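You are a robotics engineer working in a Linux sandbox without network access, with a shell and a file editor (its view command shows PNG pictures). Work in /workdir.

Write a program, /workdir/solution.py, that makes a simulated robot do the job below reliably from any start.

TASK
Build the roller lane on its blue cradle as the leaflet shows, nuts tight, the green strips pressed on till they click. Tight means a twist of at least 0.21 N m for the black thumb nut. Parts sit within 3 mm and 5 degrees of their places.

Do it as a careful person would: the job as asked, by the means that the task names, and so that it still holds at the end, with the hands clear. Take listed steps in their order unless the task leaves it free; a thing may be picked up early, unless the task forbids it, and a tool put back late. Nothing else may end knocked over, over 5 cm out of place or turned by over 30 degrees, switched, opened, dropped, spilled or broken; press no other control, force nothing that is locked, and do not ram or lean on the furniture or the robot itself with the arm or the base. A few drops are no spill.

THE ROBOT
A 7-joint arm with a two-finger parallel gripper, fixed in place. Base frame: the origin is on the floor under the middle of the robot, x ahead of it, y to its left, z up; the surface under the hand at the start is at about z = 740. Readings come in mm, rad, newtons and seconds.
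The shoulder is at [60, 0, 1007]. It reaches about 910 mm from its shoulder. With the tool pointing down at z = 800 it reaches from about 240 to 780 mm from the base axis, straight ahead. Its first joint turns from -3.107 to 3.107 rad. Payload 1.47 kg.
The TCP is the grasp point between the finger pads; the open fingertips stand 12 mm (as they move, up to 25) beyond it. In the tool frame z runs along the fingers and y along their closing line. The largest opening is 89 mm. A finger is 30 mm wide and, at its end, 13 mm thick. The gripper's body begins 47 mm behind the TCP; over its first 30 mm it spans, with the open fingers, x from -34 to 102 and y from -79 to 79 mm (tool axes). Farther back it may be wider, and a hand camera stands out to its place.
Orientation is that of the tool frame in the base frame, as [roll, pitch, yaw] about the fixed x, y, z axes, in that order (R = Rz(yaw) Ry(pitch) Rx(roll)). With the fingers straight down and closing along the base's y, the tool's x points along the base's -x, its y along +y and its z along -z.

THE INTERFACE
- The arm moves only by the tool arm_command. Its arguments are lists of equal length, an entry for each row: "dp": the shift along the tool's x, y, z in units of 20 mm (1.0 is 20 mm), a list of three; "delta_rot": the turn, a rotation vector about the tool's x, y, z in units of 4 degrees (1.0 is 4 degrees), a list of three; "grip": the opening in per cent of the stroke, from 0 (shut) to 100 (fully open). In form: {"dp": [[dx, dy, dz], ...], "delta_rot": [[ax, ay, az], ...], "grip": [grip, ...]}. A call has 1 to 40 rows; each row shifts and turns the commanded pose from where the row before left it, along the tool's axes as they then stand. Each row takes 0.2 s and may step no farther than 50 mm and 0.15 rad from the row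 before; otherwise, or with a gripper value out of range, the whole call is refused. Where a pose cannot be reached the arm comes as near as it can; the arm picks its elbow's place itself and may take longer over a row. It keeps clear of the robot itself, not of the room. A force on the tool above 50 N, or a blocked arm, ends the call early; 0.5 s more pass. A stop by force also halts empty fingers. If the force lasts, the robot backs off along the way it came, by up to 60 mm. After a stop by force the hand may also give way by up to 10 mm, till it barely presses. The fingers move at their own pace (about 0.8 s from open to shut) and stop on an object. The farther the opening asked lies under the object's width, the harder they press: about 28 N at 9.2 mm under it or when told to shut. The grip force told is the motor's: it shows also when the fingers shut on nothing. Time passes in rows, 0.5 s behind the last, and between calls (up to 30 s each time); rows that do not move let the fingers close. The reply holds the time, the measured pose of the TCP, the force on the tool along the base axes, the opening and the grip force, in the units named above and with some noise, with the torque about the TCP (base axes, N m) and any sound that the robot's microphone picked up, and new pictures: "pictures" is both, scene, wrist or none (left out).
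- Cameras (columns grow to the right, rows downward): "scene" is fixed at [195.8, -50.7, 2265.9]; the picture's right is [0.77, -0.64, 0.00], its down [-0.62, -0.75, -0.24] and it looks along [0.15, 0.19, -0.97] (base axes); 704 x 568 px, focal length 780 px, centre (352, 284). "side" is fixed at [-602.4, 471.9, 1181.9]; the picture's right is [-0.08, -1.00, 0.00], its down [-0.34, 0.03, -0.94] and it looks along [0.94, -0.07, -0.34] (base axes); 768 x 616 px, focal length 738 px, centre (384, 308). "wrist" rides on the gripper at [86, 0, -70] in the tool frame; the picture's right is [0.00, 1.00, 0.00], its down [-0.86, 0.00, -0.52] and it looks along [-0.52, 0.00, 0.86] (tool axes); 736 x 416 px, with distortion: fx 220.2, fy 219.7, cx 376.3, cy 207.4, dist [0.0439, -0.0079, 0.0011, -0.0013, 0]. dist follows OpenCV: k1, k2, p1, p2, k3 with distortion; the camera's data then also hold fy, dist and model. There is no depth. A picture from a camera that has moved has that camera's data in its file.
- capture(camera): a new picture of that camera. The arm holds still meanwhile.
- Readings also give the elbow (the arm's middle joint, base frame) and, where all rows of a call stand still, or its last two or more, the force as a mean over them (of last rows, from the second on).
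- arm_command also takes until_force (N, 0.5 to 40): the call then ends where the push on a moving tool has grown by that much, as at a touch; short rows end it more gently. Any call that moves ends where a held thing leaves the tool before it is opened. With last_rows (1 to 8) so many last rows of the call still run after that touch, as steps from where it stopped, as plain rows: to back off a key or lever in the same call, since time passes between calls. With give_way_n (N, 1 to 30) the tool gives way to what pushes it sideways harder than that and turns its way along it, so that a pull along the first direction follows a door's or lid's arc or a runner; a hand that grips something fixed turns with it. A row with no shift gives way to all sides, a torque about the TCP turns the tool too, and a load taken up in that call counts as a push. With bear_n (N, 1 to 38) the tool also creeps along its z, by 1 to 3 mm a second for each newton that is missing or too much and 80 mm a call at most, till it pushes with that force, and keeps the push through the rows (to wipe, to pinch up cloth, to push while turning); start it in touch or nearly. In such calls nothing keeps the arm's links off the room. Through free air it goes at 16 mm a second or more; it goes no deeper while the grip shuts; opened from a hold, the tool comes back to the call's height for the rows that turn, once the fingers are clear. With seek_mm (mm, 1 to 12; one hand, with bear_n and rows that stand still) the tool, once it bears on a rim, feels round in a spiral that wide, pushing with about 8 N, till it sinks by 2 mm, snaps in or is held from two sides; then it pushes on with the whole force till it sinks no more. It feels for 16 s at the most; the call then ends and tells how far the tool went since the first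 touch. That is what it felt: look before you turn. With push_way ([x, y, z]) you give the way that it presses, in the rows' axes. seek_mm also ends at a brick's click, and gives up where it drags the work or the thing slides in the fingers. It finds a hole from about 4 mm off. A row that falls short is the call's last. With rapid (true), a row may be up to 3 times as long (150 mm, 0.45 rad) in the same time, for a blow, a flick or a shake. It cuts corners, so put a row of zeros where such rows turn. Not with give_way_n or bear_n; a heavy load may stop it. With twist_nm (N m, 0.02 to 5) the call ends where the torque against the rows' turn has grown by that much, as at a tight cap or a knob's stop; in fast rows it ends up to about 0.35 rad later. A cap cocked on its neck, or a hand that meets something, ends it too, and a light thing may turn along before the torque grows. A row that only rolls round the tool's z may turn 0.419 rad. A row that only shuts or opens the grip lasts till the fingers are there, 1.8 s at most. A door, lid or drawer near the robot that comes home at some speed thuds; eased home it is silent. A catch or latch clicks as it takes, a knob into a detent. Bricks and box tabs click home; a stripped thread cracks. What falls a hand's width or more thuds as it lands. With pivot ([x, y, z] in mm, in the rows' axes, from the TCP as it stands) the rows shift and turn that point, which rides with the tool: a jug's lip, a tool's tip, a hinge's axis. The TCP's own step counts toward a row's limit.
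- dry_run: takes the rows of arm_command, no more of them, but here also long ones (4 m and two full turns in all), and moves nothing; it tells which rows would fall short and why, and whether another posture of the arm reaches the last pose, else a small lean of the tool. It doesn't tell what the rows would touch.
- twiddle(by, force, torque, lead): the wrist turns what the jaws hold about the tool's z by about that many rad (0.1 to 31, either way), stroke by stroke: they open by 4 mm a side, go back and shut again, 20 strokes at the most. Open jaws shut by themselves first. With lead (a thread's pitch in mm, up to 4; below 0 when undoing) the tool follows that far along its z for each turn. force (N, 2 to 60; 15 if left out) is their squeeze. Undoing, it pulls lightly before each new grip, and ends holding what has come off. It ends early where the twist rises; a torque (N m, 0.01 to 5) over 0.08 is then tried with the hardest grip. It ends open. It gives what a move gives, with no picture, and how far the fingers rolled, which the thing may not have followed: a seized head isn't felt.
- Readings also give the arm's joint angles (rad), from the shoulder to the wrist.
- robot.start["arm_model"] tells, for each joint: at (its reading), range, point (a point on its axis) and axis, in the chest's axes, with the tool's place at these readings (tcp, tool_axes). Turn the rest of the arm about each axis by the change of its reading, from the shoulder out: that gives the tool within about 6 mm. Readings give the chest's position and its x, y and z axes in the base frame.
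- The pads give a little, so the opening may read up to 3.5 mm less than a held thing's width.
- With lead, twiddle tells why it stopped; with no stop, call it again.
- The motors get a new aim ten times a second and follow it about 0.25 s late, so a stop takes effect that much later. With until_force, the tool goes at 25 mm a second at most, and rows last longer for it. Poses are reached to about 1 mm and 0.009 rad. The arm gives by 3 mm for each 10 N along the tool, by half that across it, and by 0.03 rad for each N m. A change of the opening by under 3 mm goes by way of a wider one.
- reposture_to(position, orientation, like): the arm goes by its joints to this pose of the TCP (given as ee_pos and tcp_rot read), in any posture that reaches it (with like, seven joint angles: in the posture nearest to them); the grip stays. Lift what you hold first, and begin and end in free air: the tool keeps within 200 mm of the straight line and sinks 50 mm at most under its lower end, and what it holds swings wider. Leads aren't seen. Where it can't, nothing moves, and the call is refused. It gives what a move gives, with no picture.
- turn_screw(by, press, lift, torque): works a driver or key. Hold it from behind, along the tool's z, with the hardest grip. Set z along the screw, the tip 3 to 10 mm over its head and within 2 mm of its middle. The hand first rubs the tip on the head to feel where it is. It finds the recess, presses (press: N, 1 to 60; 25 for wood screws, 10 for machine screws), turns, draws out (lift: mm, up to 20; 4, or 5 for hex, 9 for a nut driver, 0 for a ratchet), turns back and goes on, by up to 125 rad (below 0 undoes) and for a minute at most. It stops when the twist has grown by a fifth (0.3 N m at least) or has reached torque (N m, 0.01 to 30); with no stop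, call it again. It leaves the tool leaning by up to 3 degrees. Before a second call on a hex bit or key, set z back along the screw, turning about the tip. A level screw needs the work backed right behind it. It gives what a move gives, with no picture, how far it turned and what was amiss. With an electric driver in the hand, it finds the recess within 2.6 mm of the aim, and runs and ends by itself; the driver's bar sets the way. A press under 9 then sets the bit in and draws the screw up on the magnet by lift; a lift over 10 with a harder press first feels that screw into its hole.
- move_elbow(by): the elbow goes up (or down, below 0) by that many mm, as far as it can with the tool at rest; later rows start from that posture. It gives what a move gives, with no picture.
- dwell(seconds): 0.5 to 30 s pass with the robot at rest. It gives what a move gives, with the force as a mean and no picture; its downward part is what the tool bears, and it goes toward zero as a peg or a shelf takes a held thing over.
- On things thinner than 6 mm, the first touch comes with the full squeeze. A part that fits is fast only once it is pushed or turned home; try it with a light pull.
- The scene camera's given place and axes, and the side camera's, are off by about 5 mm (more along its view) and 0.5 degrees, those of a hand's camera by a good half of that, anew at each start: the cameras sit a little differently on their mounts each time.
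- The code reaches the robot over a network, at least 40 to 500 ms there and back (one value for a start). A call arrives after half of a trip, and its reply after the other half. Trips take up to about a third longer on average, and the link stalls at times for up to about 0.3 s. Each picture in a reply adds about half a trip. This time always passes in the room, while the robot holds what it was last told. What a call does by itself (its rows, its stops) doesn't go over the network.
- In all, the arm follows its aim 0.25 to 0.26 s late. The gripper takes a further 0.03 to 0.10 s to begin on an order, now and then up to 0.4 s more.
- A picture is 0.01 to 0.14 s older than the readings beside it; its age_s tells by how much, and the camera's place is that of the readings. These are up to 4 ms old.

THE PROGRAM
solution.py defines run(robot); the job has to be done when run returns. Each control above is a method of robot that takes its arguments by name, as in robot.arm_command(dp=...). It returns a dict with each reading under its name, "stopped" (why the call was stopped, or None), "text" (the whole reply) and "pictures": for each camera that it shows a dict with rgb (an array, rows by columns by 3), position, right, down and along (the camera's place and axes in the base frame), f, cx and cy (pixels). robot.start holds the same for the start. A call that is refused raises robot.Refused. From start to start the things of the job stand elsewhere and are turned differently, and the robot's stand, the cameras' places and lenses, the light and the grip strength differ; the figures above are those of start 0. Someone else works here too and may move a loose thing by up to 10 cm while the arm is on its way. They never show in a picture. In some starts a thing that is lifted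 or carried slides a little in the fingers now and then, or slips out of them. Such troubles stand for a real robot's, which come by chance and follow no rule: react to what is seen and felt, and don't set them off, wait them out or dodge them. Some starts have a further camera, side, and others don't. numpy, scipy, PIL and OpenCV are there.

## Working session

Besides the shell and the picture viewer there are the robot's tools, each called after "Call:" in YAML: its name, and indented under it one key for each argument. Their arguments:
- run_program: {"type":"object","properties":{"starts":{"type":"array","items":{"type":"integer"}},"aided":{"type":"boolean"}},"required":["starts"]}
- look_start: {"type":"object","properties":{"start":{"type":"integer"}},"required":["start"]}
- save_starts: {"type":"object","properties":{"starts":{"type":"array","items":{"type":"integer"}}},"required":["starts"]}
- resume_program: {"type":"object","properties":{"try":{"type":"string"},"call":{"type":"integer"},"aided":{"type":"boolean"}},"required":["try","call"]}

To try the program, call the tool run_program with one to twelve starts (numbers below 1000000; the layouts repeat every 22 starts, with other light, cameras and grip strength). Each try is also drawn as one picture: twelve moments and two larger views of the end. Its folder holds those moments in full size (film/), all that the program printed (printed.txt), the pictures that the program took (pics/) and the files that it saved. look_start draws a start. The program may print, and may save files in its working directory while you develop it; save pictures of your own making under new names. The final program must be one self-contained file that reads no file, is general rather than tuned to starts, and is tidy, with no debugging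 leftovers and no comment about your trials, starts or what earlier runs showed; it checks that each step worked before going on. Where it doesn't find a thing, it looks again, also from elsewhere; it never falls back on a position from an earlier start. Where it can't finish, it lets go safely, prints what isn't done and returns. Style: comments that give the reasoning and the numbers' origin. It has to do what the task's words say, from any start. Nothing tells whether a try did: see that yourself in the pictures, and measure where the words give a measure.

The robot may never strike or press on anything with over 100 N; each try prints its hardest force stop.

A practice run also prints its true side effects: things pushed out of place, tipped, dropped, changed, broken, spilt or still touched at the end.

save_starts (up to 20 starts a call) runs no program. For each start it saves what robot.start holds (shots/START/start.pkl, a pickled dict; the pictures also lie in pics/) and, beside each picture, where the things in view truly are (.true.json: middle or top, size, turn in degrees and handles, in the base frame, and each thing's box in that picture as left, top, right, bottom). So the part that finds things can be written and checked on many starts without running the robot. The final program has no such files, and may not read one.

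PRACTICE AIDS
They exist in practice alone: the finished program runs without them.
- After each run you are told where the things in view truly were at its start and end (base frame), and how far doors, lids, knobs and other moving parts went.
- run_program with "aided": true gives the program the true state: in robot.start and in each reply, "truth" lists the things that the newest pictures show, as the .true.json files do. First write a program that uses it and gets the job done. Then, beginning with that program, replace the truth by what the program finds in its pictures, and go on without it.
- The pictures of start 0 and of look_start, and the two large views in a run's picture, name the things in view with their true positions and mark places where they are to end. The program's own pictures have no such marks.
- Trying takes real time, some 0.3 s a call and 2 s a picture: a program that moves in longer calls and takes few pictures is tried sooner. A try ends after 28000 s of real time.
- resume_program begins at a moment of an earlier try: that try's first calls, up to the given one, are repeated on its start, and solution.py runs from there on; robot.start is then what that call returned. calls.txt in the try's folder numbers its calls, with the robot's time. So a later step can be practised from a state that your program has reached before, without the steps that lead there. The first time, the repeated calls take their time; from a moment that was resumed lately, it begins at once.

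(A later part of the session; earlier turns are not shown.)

```bash
cd /workdir && cat src/30_sight.py
```

```text
# ---------------------------------------------------------------- sight

# The bench's log(R/G) and log(B/G) under a light in which white and grey things have none.
BENCH_TINT = np.array([0.28, -0.39])
# The mix of R, G and B in which a coloured thing's outline is sharpest against wood, shade and grey.
CONTRAST = {"blue": (-1, 0, 1), "green": (-1, 1, 0), "red": (1, -1, 0), "yellow": (0, 1, -1)}


class Camera:
    """What is learnt about a camera: how it really sits on its mount, and how it tints the bench."""

    def __init__(self):
        self.mount, self.level = np.zeros(6), 100.0
        self.votes = np.zeros((40, 50))

    def learn_tint(self, a, b, level):
        """The commonest brown that is not in deep shade is the bench's."""
        lit = (level > 45) & (a - b > 0.45)           # white gets to 0.35 under a warm cast; the bench has over 0.5
        self.votes += np.histogram2d(a[lit], b[lit], self.votes.shape, ((0.1, 0.7), (-0.85, -0.1)))[0]

    @property
    def tint(self):
        if self.votes.sum() < 3000:
            return BENCH_TINT
        i, j = np.unravel_index(cv2.GaussianBlur(self.votes, (0, 0), 2).argmax(), self.votes.shape)
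        return np.array([0.1 + (i + 0.5) * 0.015, -0.85 + (j + 0.5) * 0.015])


class View:
    """A picture with its camera's place, and with a map (0 to 255) for each colour of the kit."""

    def __init__(self, picture, camera, hand=None):
        self.camera, self.rgb = camera, picture["rgb"]
        axes = np.array([picture["right"], picture["down"], picture["along"]]).T
        self.given = frame(picture["position"], Rotation.from_matrix(axes).as_matrix())
        self.focal = np.array([picture["f"], picture.get("fy", picture["f"])])
        self.centre, self.dist = np.array([picture["cx"], picture["cy"]]), picture.get("dist", np.zeros(5))
        self.open = np.full(self.rgb.shape[:2], 255, np.uint8)
        if hand is not None:
            self._blank(*hand)
        self.maps = self._colours()

    @property
    def pose(self):
        return nudged(self.given, self.camera.mount)

    def _blank(self, shape, T):
        """Leaves out the pixels that show the hand."""
        for corners in shape.corners[:-2]:
            uv = self.project(apply(T, corners), widest=6)
            cv2.fillConvexPoly(self.open, cv2.convexHull(uv[uv[:, 0] > -999].astype(np.int32)), 0)
        self.open[374:] = 0                           # the gripper's body fills the rows from here down
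        self.open = cv2.erode(self.open, np.ones((5, 5)))

    def _colours(self):
        # Ratios of the channels hold in light and shade alike; the 5 tames the grain in dark places.
        rgb = cv2.GaussianBlur(self.rgb.astype(np.float32), (0, 0), 0.6) + 5
        a, b, level = np.log(rgb[..., 0] / rgb[..., 1]), np.log(rgb[..., 2] / rgb[..., 1]), rgb.mean(2)
        if self.given[2, 3] > BENCH + 250:            # from nearer, the tray may outvote the bench
            self.camera.learn_tint(a, b, level)
        cast = self.camera.tint - BENCH_TINT
        a, b = a - cast[0], b - cast[1]
        bench = (np.abs(a - BENCH_TINT[0]) < 0.06) & (np.abs(b - BENCH_TINT[1]) < 0.08)
        if bench.sum() > 5000:
            self.camera.level = np.median(level[bench])
        light = np.log(level / self.camera.level)
        # Each ramp spans the gap between two clusters of these ratios in pictures of the kit.
        green = ramp(a, -0.1, -0.3) * ramp(b, 0.0, -0.12)
        red = ramp(a, 0.55, 0.8) * ramp(a + 1.3 * b, -0.15, 0.1)
        # In shade, yellow and brass differ from the olive floor only by being purer and redder.
        lit = ramp(light, -0.6, -0.3)
        yellow = ramp(b, -0.25, -0.45) * ramp(a + 0.12 * b, 0.1, 0.02) * ramp(a, -0.2, -0.1) * lit
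        yellow = np.maximum(yellow, ramp(b, -1.25, -1.5) * ramp(a + 0.12 * b, 0.2, 0.1) * ramp(a, -0.2, -0.1))
        brass = ramp(b, -0.75, -1.05) * ramp(a + 0.12 * b, -0.02, 0.05) * np.maximum(lit, ramp(a, 0.3, 0.42)) * (1 - red)
        brass = cv2.morphologyEx(brass, cv2.MORPH_CLOSE, np.ones((9, 9)))            # over its white highlight
        grey = ramp(np.abs(a - b), 0.38, 0.2) * (1 - green)
        wood = ramp(a - b, 0.22, 0.4) * ramp(a, 0.04, 0.1) * ramp(light, -1.5, -1.0) * (1 - red) * (1 - yellow)
        maps = dict(blue=ramp(b - a, 0.2, 0.45) * ramp(b, 0.05, 0.2), green=green, red=red, yellow=yellow,
                    brass=brass, pale=grey * ramp(light, -0.8, -0.4), wood=wood,
                    dark=np.maximum(grey * ramp(light, 0.5, 0.2), ramp(light, -1.1, -1.5)),
                    tan=wood * ramp(a + 0.72 * b, -0.02, -0.09))
        return {name: (255 * m).astype(np.uint8) for name, m in maps.items()}

    def project(self, points, widest=4.0):
        """Pixel places of points; -9999 for those behind the camera or beyond the lens model's field."""
        Y = apply(inv(self.pose), points)
        depth = np.maximum(Y[..., 2], 1.0)
        x, y = Y[..., 0] / depth, Y[..., 1] / depth
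        r = x * x + y * y
        k1, k2, p1, p2 = self.dist[:4]
        g = 1 + k1 * r + k2 * r * r
        uv = np.stack([x * g + 2 * p1 * x * y + p2 * (r + 2 * x * x),
                       y * g + p1 * (r + 2 * y * y) + 2 * p2 * x * y], -1) * self.focal + self.centre
        uv[(r > widest) | (Y[..., 2] < 5)] = -9999
        return uv

    def sharpness(self, point):
        """How well the view shows the place: the more for being near, nothing if it is out of the picture."""
        uv = self.project(point + 30 * np.vstack([np.eye(3), -np.eye(3)]))
        return self.sample(self.open, uv[None]).mean() / np.linalg.norm(point - self.pose[:3, 3])

    @staticmethod
    def sample(image, uv, how=cv2.INTER_LINEAR):
        return cv2.remap(image, uv.astype(np.float32), None, how)


class Plan:
    """The views laid on top of each other on level planes, over a rectangle of the frame `site`.

    On the plane through a thing all views agree about its outline, whatever their slant."""

    def __init__(self, views, site, xs, ys, cell=3.0):
        self.views, self.site, self.cell = views, site, cell
        self.xy = np.stack(np.meshgrid(np.arange(*xs, cell), np.arange(*ys, cell)), -1)

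    def layer(self, height, *colours):
        """The mean of these colours' maps (0 to 1) at that height over the bench; 0 where no view shows it."""
        points = apply(self.site, np.dstack([self.xy, np.full(self.xy.shape[:2], height)]))
        sums, total = 0.0, 1e-9
        for view in self.views:
            uv, ray = view.project(points), view.pose[:3, 3] - points
            # Steep, near views count most: they are sharpest and have least in the way.
            weight = (view.sample(view.open, uv) > 250) * (200 * ray[..., 2] / (ray * ray).sum(2)) ** 4
            sums = sums + weight * np.array([view.sample(view.maps[c], uv) for c in colours])
            total = total + weight
        return (sums / total / 255).astype(np.float32)

    def footprint(self, shape, T, painted=False):
        """The cells under the thing, or under its painted solids only."""
        mask = np.zeros(self.xy.shape[:2], np.uint8)
        for corners in itertools.compress(shape.corners, shape.painted | (not painted)):
            uv = (apply(inv(self.site) @ T, corners)[:, :2] - self.xy[0, 0]) / self.cell
            cv2.fillConvexPoly(mask, cv2.convexHull((uv * 16).astype(np.int32)), 1, shift=4)
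        return mask

    def candidates(self, shape, rest, height, span, count, taken=(), on_wood=True):
        """Likely poses of a thing that lies as in `rest`, turned by up to `span` degrees.

        They are ranked by its colour inside the outline times bare wood round about: that passes
        over the leaflet's drawings and the parts on the next bench."""
        coats = shape.coats if rest[2, 2] < 0.9 else [shape]            # upright, the first coat covers the second
        *insides, wood = self.layer(height, *(coat.colour for coat in coats), "wood")
        around = (1 - np.max(insides, 0)) * (wood if on_wood else 1)
        for other, T in taken:
            insides[0][self.footprint(other, T, painted=True) > 0] = 0
        half = self.cell * (int((np.linalg.norm(shape.hull, axis=1).max() + 15) / self.cell) + 1)
        stencil = Plan([], np.eye(4), (-half, half + 1), (-half, half + 1), self.cell)

        def mean(image, mask):
            return np.abs(cv2.filter2D(image, -1, np.float32(mask / mask.sum()), borderType=cv2.BORDER_CONSTANT))

        best, turn = np.zeros(wood.shape), np.zeros(wood.shape)
        for yaw in range(0, span, 3 if shape.radius > 100 else 9):       # steps that move its ends by 4 mm
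            masks = [stencil.footprint(coat, spin(2, yaw) @ rest, painted=True) for coat in coats]
            away = cv2.distanceTransform(1 - np.max(masks, 0), cv2.DIST_L2, 3) * self.cell
            # Two colours side by side are seldom chance, so they need not be as clear as one.
            score = np.min(list(map(mean, insides, masks)), 0) ** (1 / len(coats)) * mean(around, (away > 3) & (away < 13))
            best, turn = np.maximum(best, score), np.where(score > best, yaw, turn)
        found, peaks = [], np.argwhere((best >= cv2.dilate(best, np.ones((7, 7)))) & (best > 0.2))
        for i, j in sorted(peaks, key=lambda ij: -best[tuple(ij)]):
            T = self.site @ shift(*self.xy[i, j]) @ spin(2, turn[i, j]) @ rest
            if len(found) < count and not self.overlaps(shape, T, [other for _, other in found]):
                found.append((best[i, j], T))
        return found

    def overlaps(self, shape, T, poses):
        """Whether the thing at T covers so much of itself at one of the poses that it must be the same one."""
        own = self.footprint(shape, T)
        return any((own & self.footprint(shape, other)).sum() > 0.35 * own.sum() for other in poses)


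class Outline:
    """The edge points of a shape at pose T that a view shows, with their outward normals in the picture."""

    def __init__(self, view, shape, T, others=()):
        self.view, self.shape = view, shape
        eye = view.pose[:3, 3]
        own, tangent, out, rim = shape.seen_edges(apply(inv(T), eye))
        X = apply(T, own)
        uv = view.project(X)
        slope = np.stack([view.project(X + 0.1 * e) - uv for e in np.eye(3)], -1) / 0.1
        along = np.einsum("nij,nj->ni", slope, tangent @ T[:3, :3].T)
        normal = unit(along[:, ::-1] * (1, -1))
        pull = np.einsum("ni,nij->nj", normal, slope)       # pixels along the normal for each mm of shift
        sign = np.where((pull * (out @ T[:3, :3].T)).sum(1) < 0, -1.0, 1.0)[:, None]
        normal, pull = normal * sign, pull * sign
        # An outline in front of more of the same thing does not show in its colour.
        rim[rim] = ~shape.hides(apply(inv(T), eye), apply(inv(T), X + 2.5 * unit(pull) + 60 * unit(X - eye))[rim]) \
            if len(shape.boxes) > 1 else True
        keep = view.sample(view.open, uv[None])[0] > 250 if len(uv) else np.zeros(0, bool)
        for other, B in others:
            if keep.any() and hinders(other, B, eye, shape, T):
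                keep[keep] = ~other.hides(apply(inv(B), eye), apply(inv(B), X[keep]), 0.5)
        self.share = (keep & rim).sum() / max(rim.sum(), 1)
        self.scale = view.focal[0] / np.median(np.linalg.norm(X - eye, axis=1))        # pixels for each mm
        # Two edges that run side by side within 2.6 pixels blur into one, which is neither's place.
        crowded = np.zeros(len(uv), bool)
        i, j = np.flatnonzero(keep)[cKDTree(uv[keep]).query_pairs(6, output_type="ndarray")].T
        apart = np.linalg.norm(np.cross(own[i] - own[j], tangent[i]), axis=1)
        pair = (np.abs(((uv[i] - uv[j]) * normal[i]).sum(1)) < 2.6) & (apart > 1.2) \
            & (np.abs((normal[i] * normal[j]).sum(1)) > 0.9)
        crowded[i[pair]] = crowded[j[pair]] = True
        self.uv, self.normal, self.rim, self.lone = uv[keep], normal[keep], rim[keep], ~crowded[keep]
        self.X, self.pull = X[keep], pull[keep]

    def effect(self, T):
        """How far each point moves along its normal with a shift and a turn of the frame T."""
        pull = self.pull @ T[:3, :3]
        return np.c_[pull, np.cross(apply(inv(T), self.X), pull)]

    def _across(self, image, steps, how=cv2.INTER_LINEAR):
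        return self.view.sample(image, self.uv[:, None] + self.normal[:, None] * steps[:, None], how).astype(float)

    def colour_step(self, reach):
        """Where, within `reach` pixels, the thing's colour ends; and how clearly (0 to 1)."""
        side = int(2 * np.clip(2.5 * self.scale, 2, 6))
        steps = np.arange(-int(2 * reach) - side, int(2 * reach) + side + 1) / 2
        total = np.cumsum(self._across(self.view.maps[self.shape.colour], steps), 1) / 255 / side
        drop = 2 * total[:, side:-side] - total[:, :-2 * side] - total[:, 2 * side:]
        steps = steps[side:-side] + 0.25
        k = (drop * np.exp(-0.3 * (steps / reach) ** 2)).argmax(1)
        clear = drop[np.arange(len(k)), k] * self.rim * (self._across(self.view.open, steps[::2]).min(1) > 250)
        return steps[k], np.clip(clear, 0, 1)

    def sharp_edge(self, reach):
        """Where, within `reach` pixels, the picture changes fastest; and how clearly (0 to 1)."""
        steps = np.arange(-reach - 1, reach + 1.01, 0.25)
        profile, use = self._across(self.view.rgb, steps, cv2.INTER_CUBIC), self.lone
        if self.shape.colour in CONTRAST:
            profile, use = (profile @ CONTRAST[self.shape.colour])[..., None], use & self.rim
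        change = gaussian_filter1d(np.linalg.norm(profile[:, 4:] - profile[:, :-4], axis=2), 1.0, axis=1)
        steps, rows = steps[2:-2], np.arange(len(change))
        peak = (change[:, 1:-1] >= change[:, :-2]) & (change[:, 1:-1] >= change[:, 2:])
        k = (peak * change[:, 1:-1] * np.exp(-0.5 * (steps[1:-1] / reach) ** 2)).argmax(1) + 1
        a, b, c = change[rows, k - 1], change[rows, k], change[rows, k + 1]
        between = np.clip(0.5 * (a - c) / np.minimum(a - 2 * b + c, -1e-6), -1, 1) * 0.25
        return steps[k] + between, ramp(b, 6, 40) * use * peak[rows, k - 1]


def hinders(other, B, eye, shape, T):
    """Whether the ball round the other thing reaches into the cone from the eye to this one."""
    a, b = apply(B, other.middle) - eye, apply(T, shape.middle) - eye
    widths = np.arcsin(np.minimum([other.radius / np.linalg.norm(a), shape.radius / np.linalg.norm(b)], 1))
    return np.arccos(np.clip(unit(a) @ unit(b), -1, 1)) < widths.sum()


def fit(shape, T, views, doubt, about=np.eye(4), others=(), reach=10.0, calibrate=False):
    """The pose near T at which the shape's edges lie on those in the views.

    `doubt` tells how far T may be off, in mm along and degrees about the axes of T @ about.  Edges
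    are sought by colour within `reach` mm, then finely.  With `calibrate`, the camera's place on
    its mount is fitted too."""
    spread = np.r_[doubt[:3], np.radians(doubt[3:])]
    moved, camera = np.zeros(6), views[0].camera
    if calibrate:                                     # the task gives about 3 mm and 0.3 degrees
        spread, moved = np.r_[spread, [3] * 3, [0.005] * 3], np.r_[moved, camera.mount]
    coarse = [r for r in (reach, reach, reach / 2, reach / 4) if r > 2]
    for stage, span in enumerate(coarse + [2.5, 1.5, 1.5]):
        rows = []
        for view, coat in itertools.product(views, shape.coats if stage < len(coarse) else [shape]):
            outline = Outline(view, coat, T, others)
            if outline.rim.sum() >= 8:
                pixels = max(span * outline.scale, 2.0) if stage < len(coarse) else span
                offset, weight = outline.colour_step(pixels) if stage < len(coarse) else outline.sharp_edge(pixels)
                effect = np.c_[outline.effect(T @ about), -outline.effect(view.pose)][:, :len(spread)]
                rows.append(np.c_[effect, offset, weight, np.full(len(offset), pixels)])
        if not rows:
            break
        rows = np.vstack(rows)
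        J, (offset, weight, pixels) = rows[:, :-3], rows[:, -3:].T
        d = np.zeros(len(spread))
        for tolerance in (1.0, 0.7, 0.5, 0.35, 0.25, 0.25, 0.25):          # stray edges count less and less
            w = weight / (1 + ((offset - J @ d) / (tolerance * pixels)) ** 2) ** 2 / (0.5 * pixels) ** 2
            d = np.linalg.solve(J.T @ (J * w[:, None]) + np.diag(spread ** -2),
                                J.T @ (w * offset) - moved / spread ** 2)
        T, moved = nudged(T @ about, d[:6]) @ inv(about), moved + d
        if calibrate:
            camera.mount = moved[6:]
    return T


def match(shape, T, views, others=()):
    """The part of the shape's outline that the views bear out, and the most of it that one of them shows."""
    hits = total = share = 0.0
    for view in views:
        outline = Outline(view, shape, T, others)
        if outline.rim.sum() >= 8:
            offset, clear = outline.colour_step(max(3.0, 3 * outline.scale))
            good = (clear > 0.3) & (np.abs(offset) < max(1.6, 1.5 * outline.scale))
            hits, total = hits + good.sum() * outline.scale ** 2, total + outline.rim.sum() * outline.scale ** 2
            share = max(share, outline.share)
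    agreement = hits / max(total, 1e-6)
    # Any shadow may pass for a black head, so the stem has to be there too if it cannot be hidden beneath.
    if len(shape.coats) > 1 and T[2, 2] < 0.9:
        agreement = np.sqrt(agreement * match(shape.coats[1], T, views, others)[0])
    return agreement, share


def slide_in_fingers(shape, T, pads, view):
    """How a held thing, thought to be at T, has slid between the pads: a motion in the frame `pads`.

    The hand shades it and it hangs over things of its own colour, so this goes by edges alone: of
    all slides along the pads and turns between them, it takes the one that meets the most edge."""
    outline = Outline(view, shape, T)
    tone = cv2.GaussianBlur(np.log(view.rgb.astype(np.float32) + 20), (0, 0), 0.8)
    slopes = [cv2.Sobel(tone, -1, 1 - k, k, scale=1 / 8) * (view.open[..., None] > 250) for k in (0, 1)]
    points, normal = apply(inv(pads), outline.X[outline.lone]), outline.normal[outline.lone]
    shifts = np.array(list(itertools.product(np.arange(-4, 4.1, 0.5), [0], np.arange(-2, 12.1, 0.5))))
    best = (0.0, np.eye(4))
    for pitch in range(-10, 11) if len(points) else ():
        uv = view.project(apply(pads, apply(spin(1, pitch), points) + shifts[:, None]))
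        across = sum(view.sample(slopes[k], uv) * normal[:, k, None] for k in (0, 1))
        edge = np.tanh(np.linalg.norm(across, axis=2) / 0.15).mean(1)
        # One picture cannot tell a slide down from one away from the camera; weight makes it slide down.
        edge -= 0.04 * np.abs(shifts[:, 0]) + 0.004 * np.abs(shifts[:, 2]) + 0.01 * abs(pitch)
        best = max(best, (edge.max(), frame(shifts[edge.argmax()]) @ spin(1, pitch)), key=lambda b: b[0])
    return best[1]
```

```bash
cd /workdir && cat src/40_arm.py src/50_kinds.py
```

```text
# ---------------------------------------------------------------- the arm

STROKE = 89.0
CAMERA_AT = np.array([86.0, 0.0, -70.0])            # in the tool frame, from the task


class Trouble(Exception):
    """A step did not work out.  It can be tried again after a new look."""


def tip_depth(width):
    """How far the fingertips stand beyond the TCP: they swing on 52.6 mm links, deepest at 20 mm."""
    return 25.2 - 52.6 + np.sqrt(52.6 ** 2 - ((width - 20) / 2) ** 2)


@functools.lru_cache(maxsize=None)
def hand(width):
    """The gripper at that opening: fingers, knuckles and links, then its body and the camera."""
    h, t = width / 2, tip_depth(width)
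    return Shape(boxes=mirrored([(-15, 15, h, h + 13, t - 42, t), (-16, 16, h, h + 22, t - 52, t - 34),
                                 (-16, 16, 0.7 * h, 0.6 * h + 36, -60, t - 50)])
                 + [(-38, 38, -56, 56, -220, -47), (38, 106, -30, 30, -130, -54)])


@functools.lru_cache(maxsize=None)
def fingers(width):
    """Points on the last 40 mm of the fingers."""
    skin = hand(width).skin
    return skin[skin[:, 2] > tip_depth(width) - 40]


def hand_down(p, facing, lean=0.0):
    """The tool at p with its fingers down and its camera looking toward `facing` (degrees).

    A lean above 0 tips the fingers toward the camera's side, so that the camera looks more steeply down."""
    return frame(p) @ spin(2, facing) @ spin(1, 180 + lean)


def pose_of(reply):
    return frame(reply["ee_pos"], Rotation.from_euler("xyz", reply["tcp_rot"]).as_matrix())


def wrapped(degrees):
    return (degrees + 180) % 360 - 180


class Kinematics:
    """The arm with its elbow straight above the line from shoulder to wrist (third joint at 0)."""

    def __init__(self, start):
        model, chest = start["arm_model"], np.array(start["chest position"])
        self.at, self.limits = np.array(model["at"]), np.array(model["range"])
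        self.points, self.axes = np.array(model["point"]) + chest, unit(model["axis"])
        self.tool = frame(np.array(model["tcp"]) + chest,
                          Rotation.from_matrix(np.array(model["tool_axes"]).T).as_matrix())
        self.shoulder, self.wrist = self.points[0], apply(inv(self.tool), self.points[5])

    def bearing(self, p):
        return heading(p - self.shoulder)

    def roll(self, T):
        """About where the last joint stands at that pose (degrees): 0 when the camera faces the robot."""
        return wrapped(self.bearing(T[:3, 3]) - heading(T[:3, 1]) - 90)

    def forward(self, q):
        T, points, axes = np.eye(4), [], []
        turns = Rotation.from_rotvec(self.axes * (q - self.at)[:, None]).as_matrix()
        for point, axis, R in zip(self.points, self.axes, turns):
            points.append(apply(T, point))
            axes.append(T[:3, :3] @ axis)
            T = T @ frame(point - R @ point, R)
        return T @ self.tool, np.array(points), np.array(axes)

    def solve(self, T):
        """Joint angles for a tool pose, or None near a joint's limit or full stretch."""
        # The sixth joint circles the tool's axis, and by the arm model gets 648 mm from the shoulder at most.
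        x, y, z = apply(inv(T), self.shoulder)
        if np.hypot(np.hypot(x, y) - np.hypot(*self.wrist[:2]), z - self.wrist[2]) > 646:
            return None
        if np.linalg.norm((apply(T, (0, 0, -150)) - self.shoulder)[:2]) < 200:     # too near the robot's own body
            return None
        q = np.array([np.radians(self.bearing(T[:3, 3])), 0.3, 0, 1.8, 0, 1.0, np.radians(self.roll(T))])
        free = [0, 1, 3, 4, 5, 6]
        for _ in range(20):
            now, points, axes = self.forward(q)
            turn = Rotation.from_matrix(T[:3, :3] @ now[:3, :3].T).as_rotvec()
            error = np.r_[T[:3, 3] - now[:3, 3], 300 * turn]                   # a rad counts as 300 mm
            if np.linalg.norm(error) < 0.5:
                inside = (q > self.limits[:, 0] + 0.08).all() and (q < self.limits[:, 1] - 0.08).all()
                return q if inside else None
            J = np.vstack([np.cross(axes, now[:3, 3] - points).T, 300 * axes.T])[:, free]
            d = np.linalg.solve(J.T @ J + 30 * np.eye(6), J.T @ error)
            q[free] += d / max(1.0, np.abs(d).max() / 0.4)
        return None

    def reaches(self, T):
        """Whether the arm gets there with turning room left in its last joint."""
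        return abs(self.roll(T)) < 135 and self.solve(T) is not None

    def between(self, A, B, step, turn=7.0, roll=None):
        """Poses on the straight way from A to B, turning the way round that the last joint allows."""
        sweep = wrapped(self.bearing(B[:3, 3]) - self.bearing(A[:3, 3]))
        yaw = sweep - self.roll(B) + (self.roll(A) if roll is None else roll + wrapped(self.roll(A) - roll))
        tilt = Rotation.from_matrix((inv(A) @ spin(2, -yaw) @ B)[:3, :3]).as_rotvec()
        n = int(max(distance(A, B) / step, (abs(yaw) + np.degrees(np.linalg.norm(tilt))) / turn)) + 1
        return [frame(A[:3, 3] + t * (B[:3, 3] - A[:3, 3]),
                      spin(2, t * yaw)[:3, :3] @ A[:3, :3] @ Rotation.from_rotvec(t * tilt).as_matrix())
                for t in np.arange(1, n + 1) / n]


class Arm:
    """Moves in the base frame.  Rows count from the commanded pose, so that is tracked as `aim`."""

    def __init__(self, robot):
        self.robot, self.kin = robot, Kinematics(robot.start)
        self.note(robot.start)
        self.aim, self.opening = self.pose, self.width

    def note(self, reply):
        self.reply, self.pose, self.width = reply, pose_of(reply), reply["width"]
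        self.roll = np.degrees(reply["joint angles"][6])

    def rows(self, poses, **how):
        """Runs through the poses, one a row; tells whether the robot ended the move early."""
        for i in range(0, len(poses), 40):
            part = poses[i:i + 40]
            steps = [inv(A) @ B for A, B in zip([self.aim] + part, part)]
            self.note(self.robot.arm_command(
                dp=[(D[:3, 3] / 20).tolist() for D in steps],
                delta_rot=[(Rotation.from_matrix(D[:3, :3]).as_rotvec(degrees=True) / 4).tolist() for D in steps],
                grip=[100 * min(self.opening / STROKE, 1)] * len(steps), **how))
            if self.reply["stopped"] or distance(self.pose, part[-1]) > 12:
                # The aim is now where the tool got to.  On a straight way down, its line is known exactly.
                straight = "until_force" in how and angle_between(self.aim, part[-1]) < 0.1
                way = unit(part[-1][:3, 3] - self.aim[:3, 3])
                along = way * (way @ (self.pose[:3, 3] - self.aim[:3, 3]))
                self.aim = frame(along) @ self.aim if straight else self.pose
                return True
            self.aim = part[-1]
        return False

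    def move(self, T, step=40.0):
        """A move through free air, of `step` mm in each 0.2 s."""
        if self.rows(self.kin.between(self.aim, T, step, roll=self.roll)):
            self.back_off(f"a move ended early ({self.reply['stopped'] or 'it fell short'})")

    def lower(self, depth):
        """Goes down where nothing should be in the way, ready to stop if something is."""
        end = self.aim[2, 3] - depth
        if depth > 0.5 and self.feel(-depth, 6, 2.5) and self.pose[2, 3] > end + 2.5:
            self.back_off("the hand met something on its way down")

    def back_off(self, why):
        """Straight up is the one way that drags nothing along."""
        self.rows(self.kin.between(self.aim, lifted(self.aim, 40), 10))
        raise Trouble(why)

    def settle(self, T, step=15.0):
        """Goes to T.  A move lands up to 1 mm off, which the readings show, so it then makes up for that."""
        self.move(T, step)
        for _ in range(3):
            miss = (T[:3, 3] - self.pose[:3, 3]) * (1, 1, 0)
            if np.linalg.norm(miss) < 0.45:
                break
            self.move(frame(0.7 * miss) @ self.aim)

    def feel(self, dz, force, step=1.0):
        """Goes up or down by dz till the push on the tool has grown by `force`; tells whether it has."""
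        return self.rows(self.kin.between(self.aim, lifted(self.aim, dz), step), until_force=force)

    def seek(self, reach):
        """Feels round for a hole under the held part, and pushes it in as far as it goes."""
        self.note(self.robot.arm_command(dp=[[0, 0, 0]] * 3, delta_rot=[[0, 0, 0]] * 3, grip=[0] * 3, bear_n=8,
                                         seek_mm=reach, push_way=(-UP @ self.aim[:3, :3]).tolist()))
        self.aim = self.pose

    def jaws(self, opening):
        self.opening = opening
        self.rows([self.aim])

    def repose(self):
        """Takes the plain posture where the tool stands, which also makes the aim exactly known again."""
        like = self.kin.solve(self.aim)
        if like is not None:
            with contextlib.suppress(self.robot.Refused):
                self.note(self.robot.reposture_to(
                    position=self.aim[:3, 3].tolist(), like=like.tolist(),
                    orientation=Rotation.from_matrix(self.aim[:3, :3]).as_euler("xyz").tolist()))


# ---------------------------------------------------------------- how each part is found and handled

@dataclasses.dataclass(eq=False)
class Kind:
    name: str
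    shape: Shape
    count: int = 1
    rests: tuple = ()          # poses in which it lies still, each with the height of the plane to seek it on
    span: int = 180            # degrees after which its outline from above repeats
    twin: np.ndarray = None    # a motion that leaves that outline the same, though not the thing
    least: float = 0.28        # the least product of plan score and outline match that counts as found
    grips: tuple = ()          # (cost, pose of the tool in its frame, its thickness between the pads)
    twists: tuple = ()         # (cost, turn of the tool that the shutting pads take out again, play a side)
    turns: tuple = (0, 180)    # turns about the upright in which it fits its seat
    entry: float = 0.0         # height over its seat at which it first meets the lane
    home: float = 0.0          # stopped higher than this over its seat, it is caught on something
    probes: tuple = ()         # sideways shifts to try when it is caught
    seek: float = 0.0          # how far it may feel round for its hole or stud when it is caught

    def options(self):
        """Every grip with every twist, the cheapest first: cost, number of the grip, twist and opening."""
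        return sorted(((cost + extra, i, twist, round(min(width + 2 * play, STROKE)))
                       for i, (cost, _, width) in enumerate(self.grips) for extra, twist, play in self.twists),
                      key=lambda option: option[0])


def grips(width, about, lows, xs, pitches, corner=15.0, extra=0.0):
    """Grips across y of the part's frame `about`, with the fingertips' lowest corner at the heights `lows`.

    They may be moved along the part by xs and pitched, which reaches farther but holds worse."""
    return [(extra + 0.5 * (low - lows[0]) + abs(x) / 16 + abs(pitch) / 10,
             about @ hand_down((x, 0, low + corner * abs(np.sin(np.radians(pitch)))), yaw, pitch)
             @ shift(z=-tip_depth(width)), width)
            for low, x, pitch, yaw in itertools.product(lows, both_ways(xs), both_ways(pitches), (0, 180))]


def twists(line, rolls, skews, plays):
    """Turns of the tool about the gripped line and about the upright.  The pads turn the part to suit."""
    return [(abs(roll) / 5 + abs(skew) / 5 + k,
             frame(line) @ spin(2, skew) @ spin(0, roll) @ inv(frame(line)), play + 0.26 * abs(skew) + 0.0035 * skew ** 2)
            for roll, skew, (k, play) in itertools.product(both_ways(rolls), both_ways(skews), enumerate(plays))]


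def both_ways(values):
    return sorted({sign * v for v in values for sign in (1, -1)}, key=abs)


def around(*radii):
    return [(0, 0)] + [(r * np.cos(t), r * np.sin(t)) for r in radii for t in np.arange(6) * np.pi / 3 + r]


def rollers(name, shape, count):
    # The fingertips go 7.7 mm past the axis, which leaves them 3 mm over the bench.  The hubs pass
    # between the rails with 1 mm to spare at each end; else one lands on a slot, 11.5 mm too high.
    # One that lies close along the tray is taken by its end, or with the fingertips over the tray's floor.
    return Kind(name, shape, count, rests=[(shift(z=11), 16), (shift(z=37), 37), (shift(z=56), 56)], twin=shift(z=11),
                grips=grips(22, shift(), (-7.7, -5.5), (0, 14, 28), (10, 20, 30, 45))
                + grips(22, shift(), (-9,), (10, 24), (55,))
                + grips(22, shift(), (-7.7, -5.5, -3.5, -2), (0, 14, 28, 38, 47), (0,)),
                twists=twists((0, 0, 0), (0, 6, 12, 18), (0, 13, 26, 39, 50), (6, 3.5, 2)),
                entry=18, home=7, probes=[(x, 0) for x in (0, 1, -1, 2, -2, 3.2, -3.2)])


# How parts lie that have fallen over.  Taken with the tool leaning one way, and set down with it
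# leaning the other way, they are upright again.
LYING_NUT = shift(-36.4, 0, 9.4) @ spin(1, 79.6)           # on the rims of its head and its stem
UPTURNED_NUT = shift(z=44) @ spin(1, 180)
LYING_STOP = shift(-45, 0, 7) @ spin(1, 90) @ spin(2, 90)
ROUND = range(0, 360, 30)

RAILS = Kind("rail", RAIL, 2, rests=[(np.eye(4), 2)], twin=shift(y=-16) @ spin(2, 180),
             grips=grips(3, shift(y=-29.5), (8,), (0, 40), (0, 10, 20)),
             twists=twists((0, -29.5, 20), (0, 4, 8), (0,), (9, 4)),
             turns=(0,), entry=19, home=8, probes=around(1.2), seek=3.5)
# A nut slides down its stud to 7.4 mm over the rail, where the thread takes it.
NUTS = Kind("thumb nut", NUT, 4, rests=[(np.eye(4), 37), (LYING_NUT, 15), (UPTURNED_NUT, 7)], span=360,
            grips=grips(30, shift(), (32.5,), (0,), (0, 10, 20, 30, 40), 0)
            + grips(30, inv(LYING_NUT), (5,), (0,), (0, 20), extra=3)
            + grips(19, inv(UPTURNED_NUT), (16,), (4,), (45,), extra=3),
            twists=[(k, spin(2, turn), play) for turn in ROUND for k, play in enumerate((8, 3))],
            turns=ROUND, entry=17, home=12, probes=around(1.2), seek=3.5)
WHITES, REDS = rollers("white roller", WHITE_ROLLER, 6), rollers("red roller", RED_ROLLER, 2)
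# A strip clicks only within about 3 mm of its place along the rail.
STRIPS = Kind("guide strip", STRIP, 2, rests=[(np.eye(4), 18)],
              grips=grips(10, shift(), (9,), (0, 30, 60), (0, 10, 20)), twists=twists((0, 0, 15), (0, 6), (0,), (8, 4)),
              entry=9, home=13, probes=[(x, 0) for x in (0, 0, 3, -3, 6, -6, 9, -9)])
STOPS = Kind("end stop", STOP, 1, rests=[(shift(z=9), 60), (LYING_STOP, 10)], span=360, least=0.15,
             grips=grips(14, shift(), (48,), (0, 20), (0, 15, 30), 0)
             + grips(84, inv(LYING_STOP), (1.5,), (0,), (0, 40, 50), extra=3),
             twists=twists((0, 0, 56), (0,), (0,), (8, 4)), entry=21, home=12, probes=around(1.2), seek=3.5)
CRADLES, HOLDERS = Kind("cradle", CRADLE), Kind("holder", HOLDER)
TRAYS = Kind("tray", TRAY, rests=[(np.eye(4), 9)], least=0.08)
LEAFLETS = Kind("leaflet", LEAFLET, rests=[(LEAFLET_LEAN, 0)], span=360, least=0.18,
                twin=inv(LEAFLET_LEAN) @ shift(y=26) @ spin(2, 180) @ LEAFLET_LEAN)
# Big pale things come first, so that their corners are not taken for rollers.
SOUGHT = [RAILS, LEAFLETS, STRIPS, STOPS, REDS, WHITES, NUTS, TRAYS]

# The leaflet's steps 2 to 7, with each part's seat in the cradle's frame.  The nuts go crosswise.
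STEPS = ([(RAILS, spin(2, side) @ shift(0, 79, 16)) for side in (0, 180)]
         + [(NUTS, shift(x, y, 19)) for x, y in STUDS]
         + [(kind, shift(x, 0, 37) @ spin(2, 90)) for x, kind in zip(SLOTS, [WHITES] * 4 + [REDS, WHITES, WHITES, REDS])]
         + [(STRIPS, shift(0, y, 44)) for y in (49.5, -49.5)]
         + [(STOPS, shift(178.6, 0, 7.5) @ spin(2, 90))])
LANE = Shape(boxes=[(-162, 162, -98, 98, 0, 66), (162, 192, -44, 44, 0, 74)])       # the room that it takes up
```

```bash
cd /workdir && cat src/60_bench.py
```

```text
# ---------------------------------------------------------------- what lies where

SITE = (-660, 680), (-240, 520)                     # the part of the bench about the cradle that is in reach
LEVEL = (20, 20, 0.3, 0.2, 0.2, 10)                 # doubt about a thing that lies flat on the bench
LOOSE = (20, 20, 10, 8, 8, 10)                      # and about one that may lie on something


@dataclasses.dataclass(eq=False)
class Thing:
    kind: Kind
    pose: np.ndarray
    fitted: bool = False                            # it is built in
    put_by: bool = False                            # it lies where the robot has laid it down
    fast: bool = False                              # it has clicked, or has held against a pull
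    tried: list = dataclasses.field(default_factory=list)       # tool poses from which it could not be taken

    @property
    def middle(self):
        return apply(self.pose, self.kind.shape.middle)


def at_rest(T, rest):
    """The pose `rest` at the place and heading of T."""
    L = T @ inv(rest)
    return shift(*L[:2, 3], BENCH) @ spin(2, heading(L[:3, 0])) @ rest


def bottom(shape, T):
    return apply(T, shape.hull)[:, 2].min()


class Bench:
    """The things that are known, and the questions that can be asked about them."""

    def __init__(self):
        self.things, self.site, self.plan, self.inland = [], None, None, None

    def shapes(self, but=None):
        return [(t.kind.shape, t.pose) for t in self.things if t is not but]

    def loose(self, kind=None):
        return [t for t in self.things if t.kind.grips and not t.fitted and kind in (None, t.kind)]

    def missing(self, kind):
        return kind.count - sum(t.kind is kind for t in self.things)

    def lacking(self):
        """The kinds of part of which not all are known."""
        return [kind for kind in SOUGHT if kind.grips and self.missing(kind)]

    def room(self, shape, T, but=None, most=6.0):
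        """How near the shape at T comes to the bench or to a known thing, up to `most`."""
        return min([bottom(shape, T) - BENCH + 1.5, most] + [gap(shape, T, *other, most) for other in self.shapes(but)])

    def match(self, thing, views):
        return match(thing.kind.shape, thing.pose, views, self.shapes(thing))

    def follow(self, thing, views, reach):
        """The thing as the views show it, if it has at most been pushed about.  One view can tell that."""
        upright = frame(R=thing.pose[:3, :3].T)
        T = fit(thing.kind.shape, thing.pose, views, LEVEL, upright, self.shapes(thing), reach)
        return T, match(thing.kind.shape, T, views, self.shapes(thing))[0]

    def measure(self, thing, views, reach=10.0):
        """The thing's pose as the views show it, and how well they bear that out."""
        shape, others = thing.kind.shape, self.shapes(thing)
        views = sorted(views, key=lambda v: -v.sharpness(thing.middle))[:4]
        # Its height shows only from two sides.  From one, a shaded flank would pass for a smaller, farther thing.
        if sum(Outline(view, shape, thing.pose, others).share > 0.35 for view in views) < 2:
            return self.follow(thing, views, reach)
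        T = fit(shape, thing.pose, views, LOOSE, others=others, reach=reach)
        # Lying flat is by far the likeliest, and a fit that takes it for granted is the more exact.
        for rest, _ in thing.kind.rests:
            level = at_rest(T, rest)
            if distance(level, T) < 2.5 and angle_between(level, T) < 3:
                T = fit(shape, level, views, LEVEL, inv(rest), others, 0)
        return T, match(shape, T, views, others)[0]

    def guesses(self, kind, plan, anywhere):
        """Where more of the kind may be, each with how well that is borne out, the best first."""
        found, outline = [], LEAFLET_FOOT if kind is LEAFLETS else kind.shape
        taken = [(t.kind.shape, t.pose) for t in self.things if t.kind.shape.colour == outline.colour]
        for rest, height in kind.rests if anywhere else kind.rests[:1]:
            span = 1 if kind is NUTS and abs(rest[2, 2]) > 0.9 else kind.span          # upright, it is round
            for score, T in plan.candidates(outline, rest, height, span, self.missing(kind) + 2, taken, not anywhere):
                for start in [T] if kind.twin is None else [T, T @ kind.twin]:
                    if not anywhere or self.on_bench(T):
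                        pose, agreement = self.measure(Thing(kind, start), plan.views)
                        found.append((score * agreement, pose))
        known, best = [t.pose for t in self.things if t.kind is kind], []
        for quality, pose in sorted(found, key=lambda f: -f[0]):
            if not plan.overlaps(kind.shape, pose, known):
                known.append(pose)
                best.append((quality, Thing(kind, pose)))
        return best

    def plan_of(self, views, near=None, half=300):
        """The views' plan of the whole site, or of a square about a point."""
        area = SITE if near is None else [(c - half, c + half) for c in apply(inv(self.site), near)[:2]]
        return Plan(views, self.site, *area)

    def discover(self, plan, kinds=SOUGHT, anywhere=False):
        """Seeks what is missing as it is laid out at first; `anywhere` also fallen over and on other things."""
        for kind in filter(self.missing, kinds):
            for quality, thing in self.guesses(kind, plan, anywhere)[:self.missing(kind)]:
                if quality > kind.least:
                    self.things.append(thing)
                    if kind is STOPS and thing.pose[2, 2] > 0.99 and gap(STOP, thing.pose, LANE, self.things[0].pose) > 0:
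                        self.things = [t for t in self.things if t.kind is not HOLDERS] + [Thing(HOLDERS, thing.pose)]

    def recheck(self, views, near=None):
        """Forgets the loose things (about that point) which are in plain view and yet not there."""
        gone = []
        for thing in self.loose():
            if near is None or np.linalg.norm(thing.middle - near) < 110 + thing.kind.shape.radius:
                agreement, share = self.match(thing, views)
                if share > 0.6 and agreement < 0.4:
                    thing.pose, agreement = self.measure(thing, views)
                    gone += [thing] if agreement < 0.4 else []
        self.things = [t for t in self.things if t not in gone]
        return gone

    def chart(self, views):
        """Notes how far each spot of the site is from the bench's edges.  Things on the bench count as bench."""
        self.plan = plan = Plan(views, self.site, *SITE, cell=5.0)
        wood, tan = plan.layer(0, "wood", "tan")
        top = np.uint8(cv2.blur(wood - tan, (5, 5)) > 0.4)
        for shape, T in self.shapes():
            top |= cv2.dilate(plan.footprint(shape, T), np.ones((5, 5)))
        top = cv2.morphologyEx(top, cv2.MORPH_CLOSE, np.ones((7, 7)))
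        self.inland = cv2.distanceTransform(np.pad(top, 1), cv2.DIST_L2, 3)[1:-1, 1:-1] * plan.cell

    def on_bench(self, T):
        away = np.linalg.norm(self.plan.xy - apply(inv(self.site), T[:3, 3])[:2], axis=2)
        return self.inland.flat[away.argmin()] > 5

    def free_spots(self, thing, rest, lane, shoulder, count=30):
        """Poses in which the thing can be put by: well on the bench, clear of all else, near the robot."""
        plan, shape, spots = self.plan, thing.kind.shape, []
        taken = plan.footprint(LANE, lane)
        for other in self.shapes(thing):
            taken |= plan.footprint(*other)
        room = np.minimum(cv2.distanceTransform(1 - taken, cv2.DIST_L2, 3) * plan.cell, self.inland - 25)
        half = plan.cell * int(shape.radius / plan.cell + 8)
        stencil = Plan([], np.eye(4), (-half, half + 1), (-half, half + 1), plan.cell)
        away = np.linalg.norm(plan.xy - apply(inv(self.site), shoulder)[:2], axis=2)
        for yaw in range(0, 180, 30):
            clear = cv2.erode(room, stencil.footprint(shape, spin(2, yaw) @ rest), borderValue=0)
            # Laid square to the bench's front edge, a roller cannot roll toward it.
            cost = np.abs(away - 470) + 8 * np.maximum(35 - clear, 0) + abs(yaw - 90)
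            cost[(clear < 15) | (away > 700)] = np.inf
            while np.isfinite(cost.min()):
                xy = plan.xy[np.unravel_index(cost.argmin(), cost.shape)]
                spots.append((cost.min(), self.site @ shift(*xy) @ spin(2, yaw)))
                cost[np.linalg.norm(plan.xy - xy, axis=2) < 80] = np.inf
        return [T @ spin(2, side) @ rest for _, T in sorted(spots, key=lambda s: s[0])[:count] for side in (0, 180)]
```

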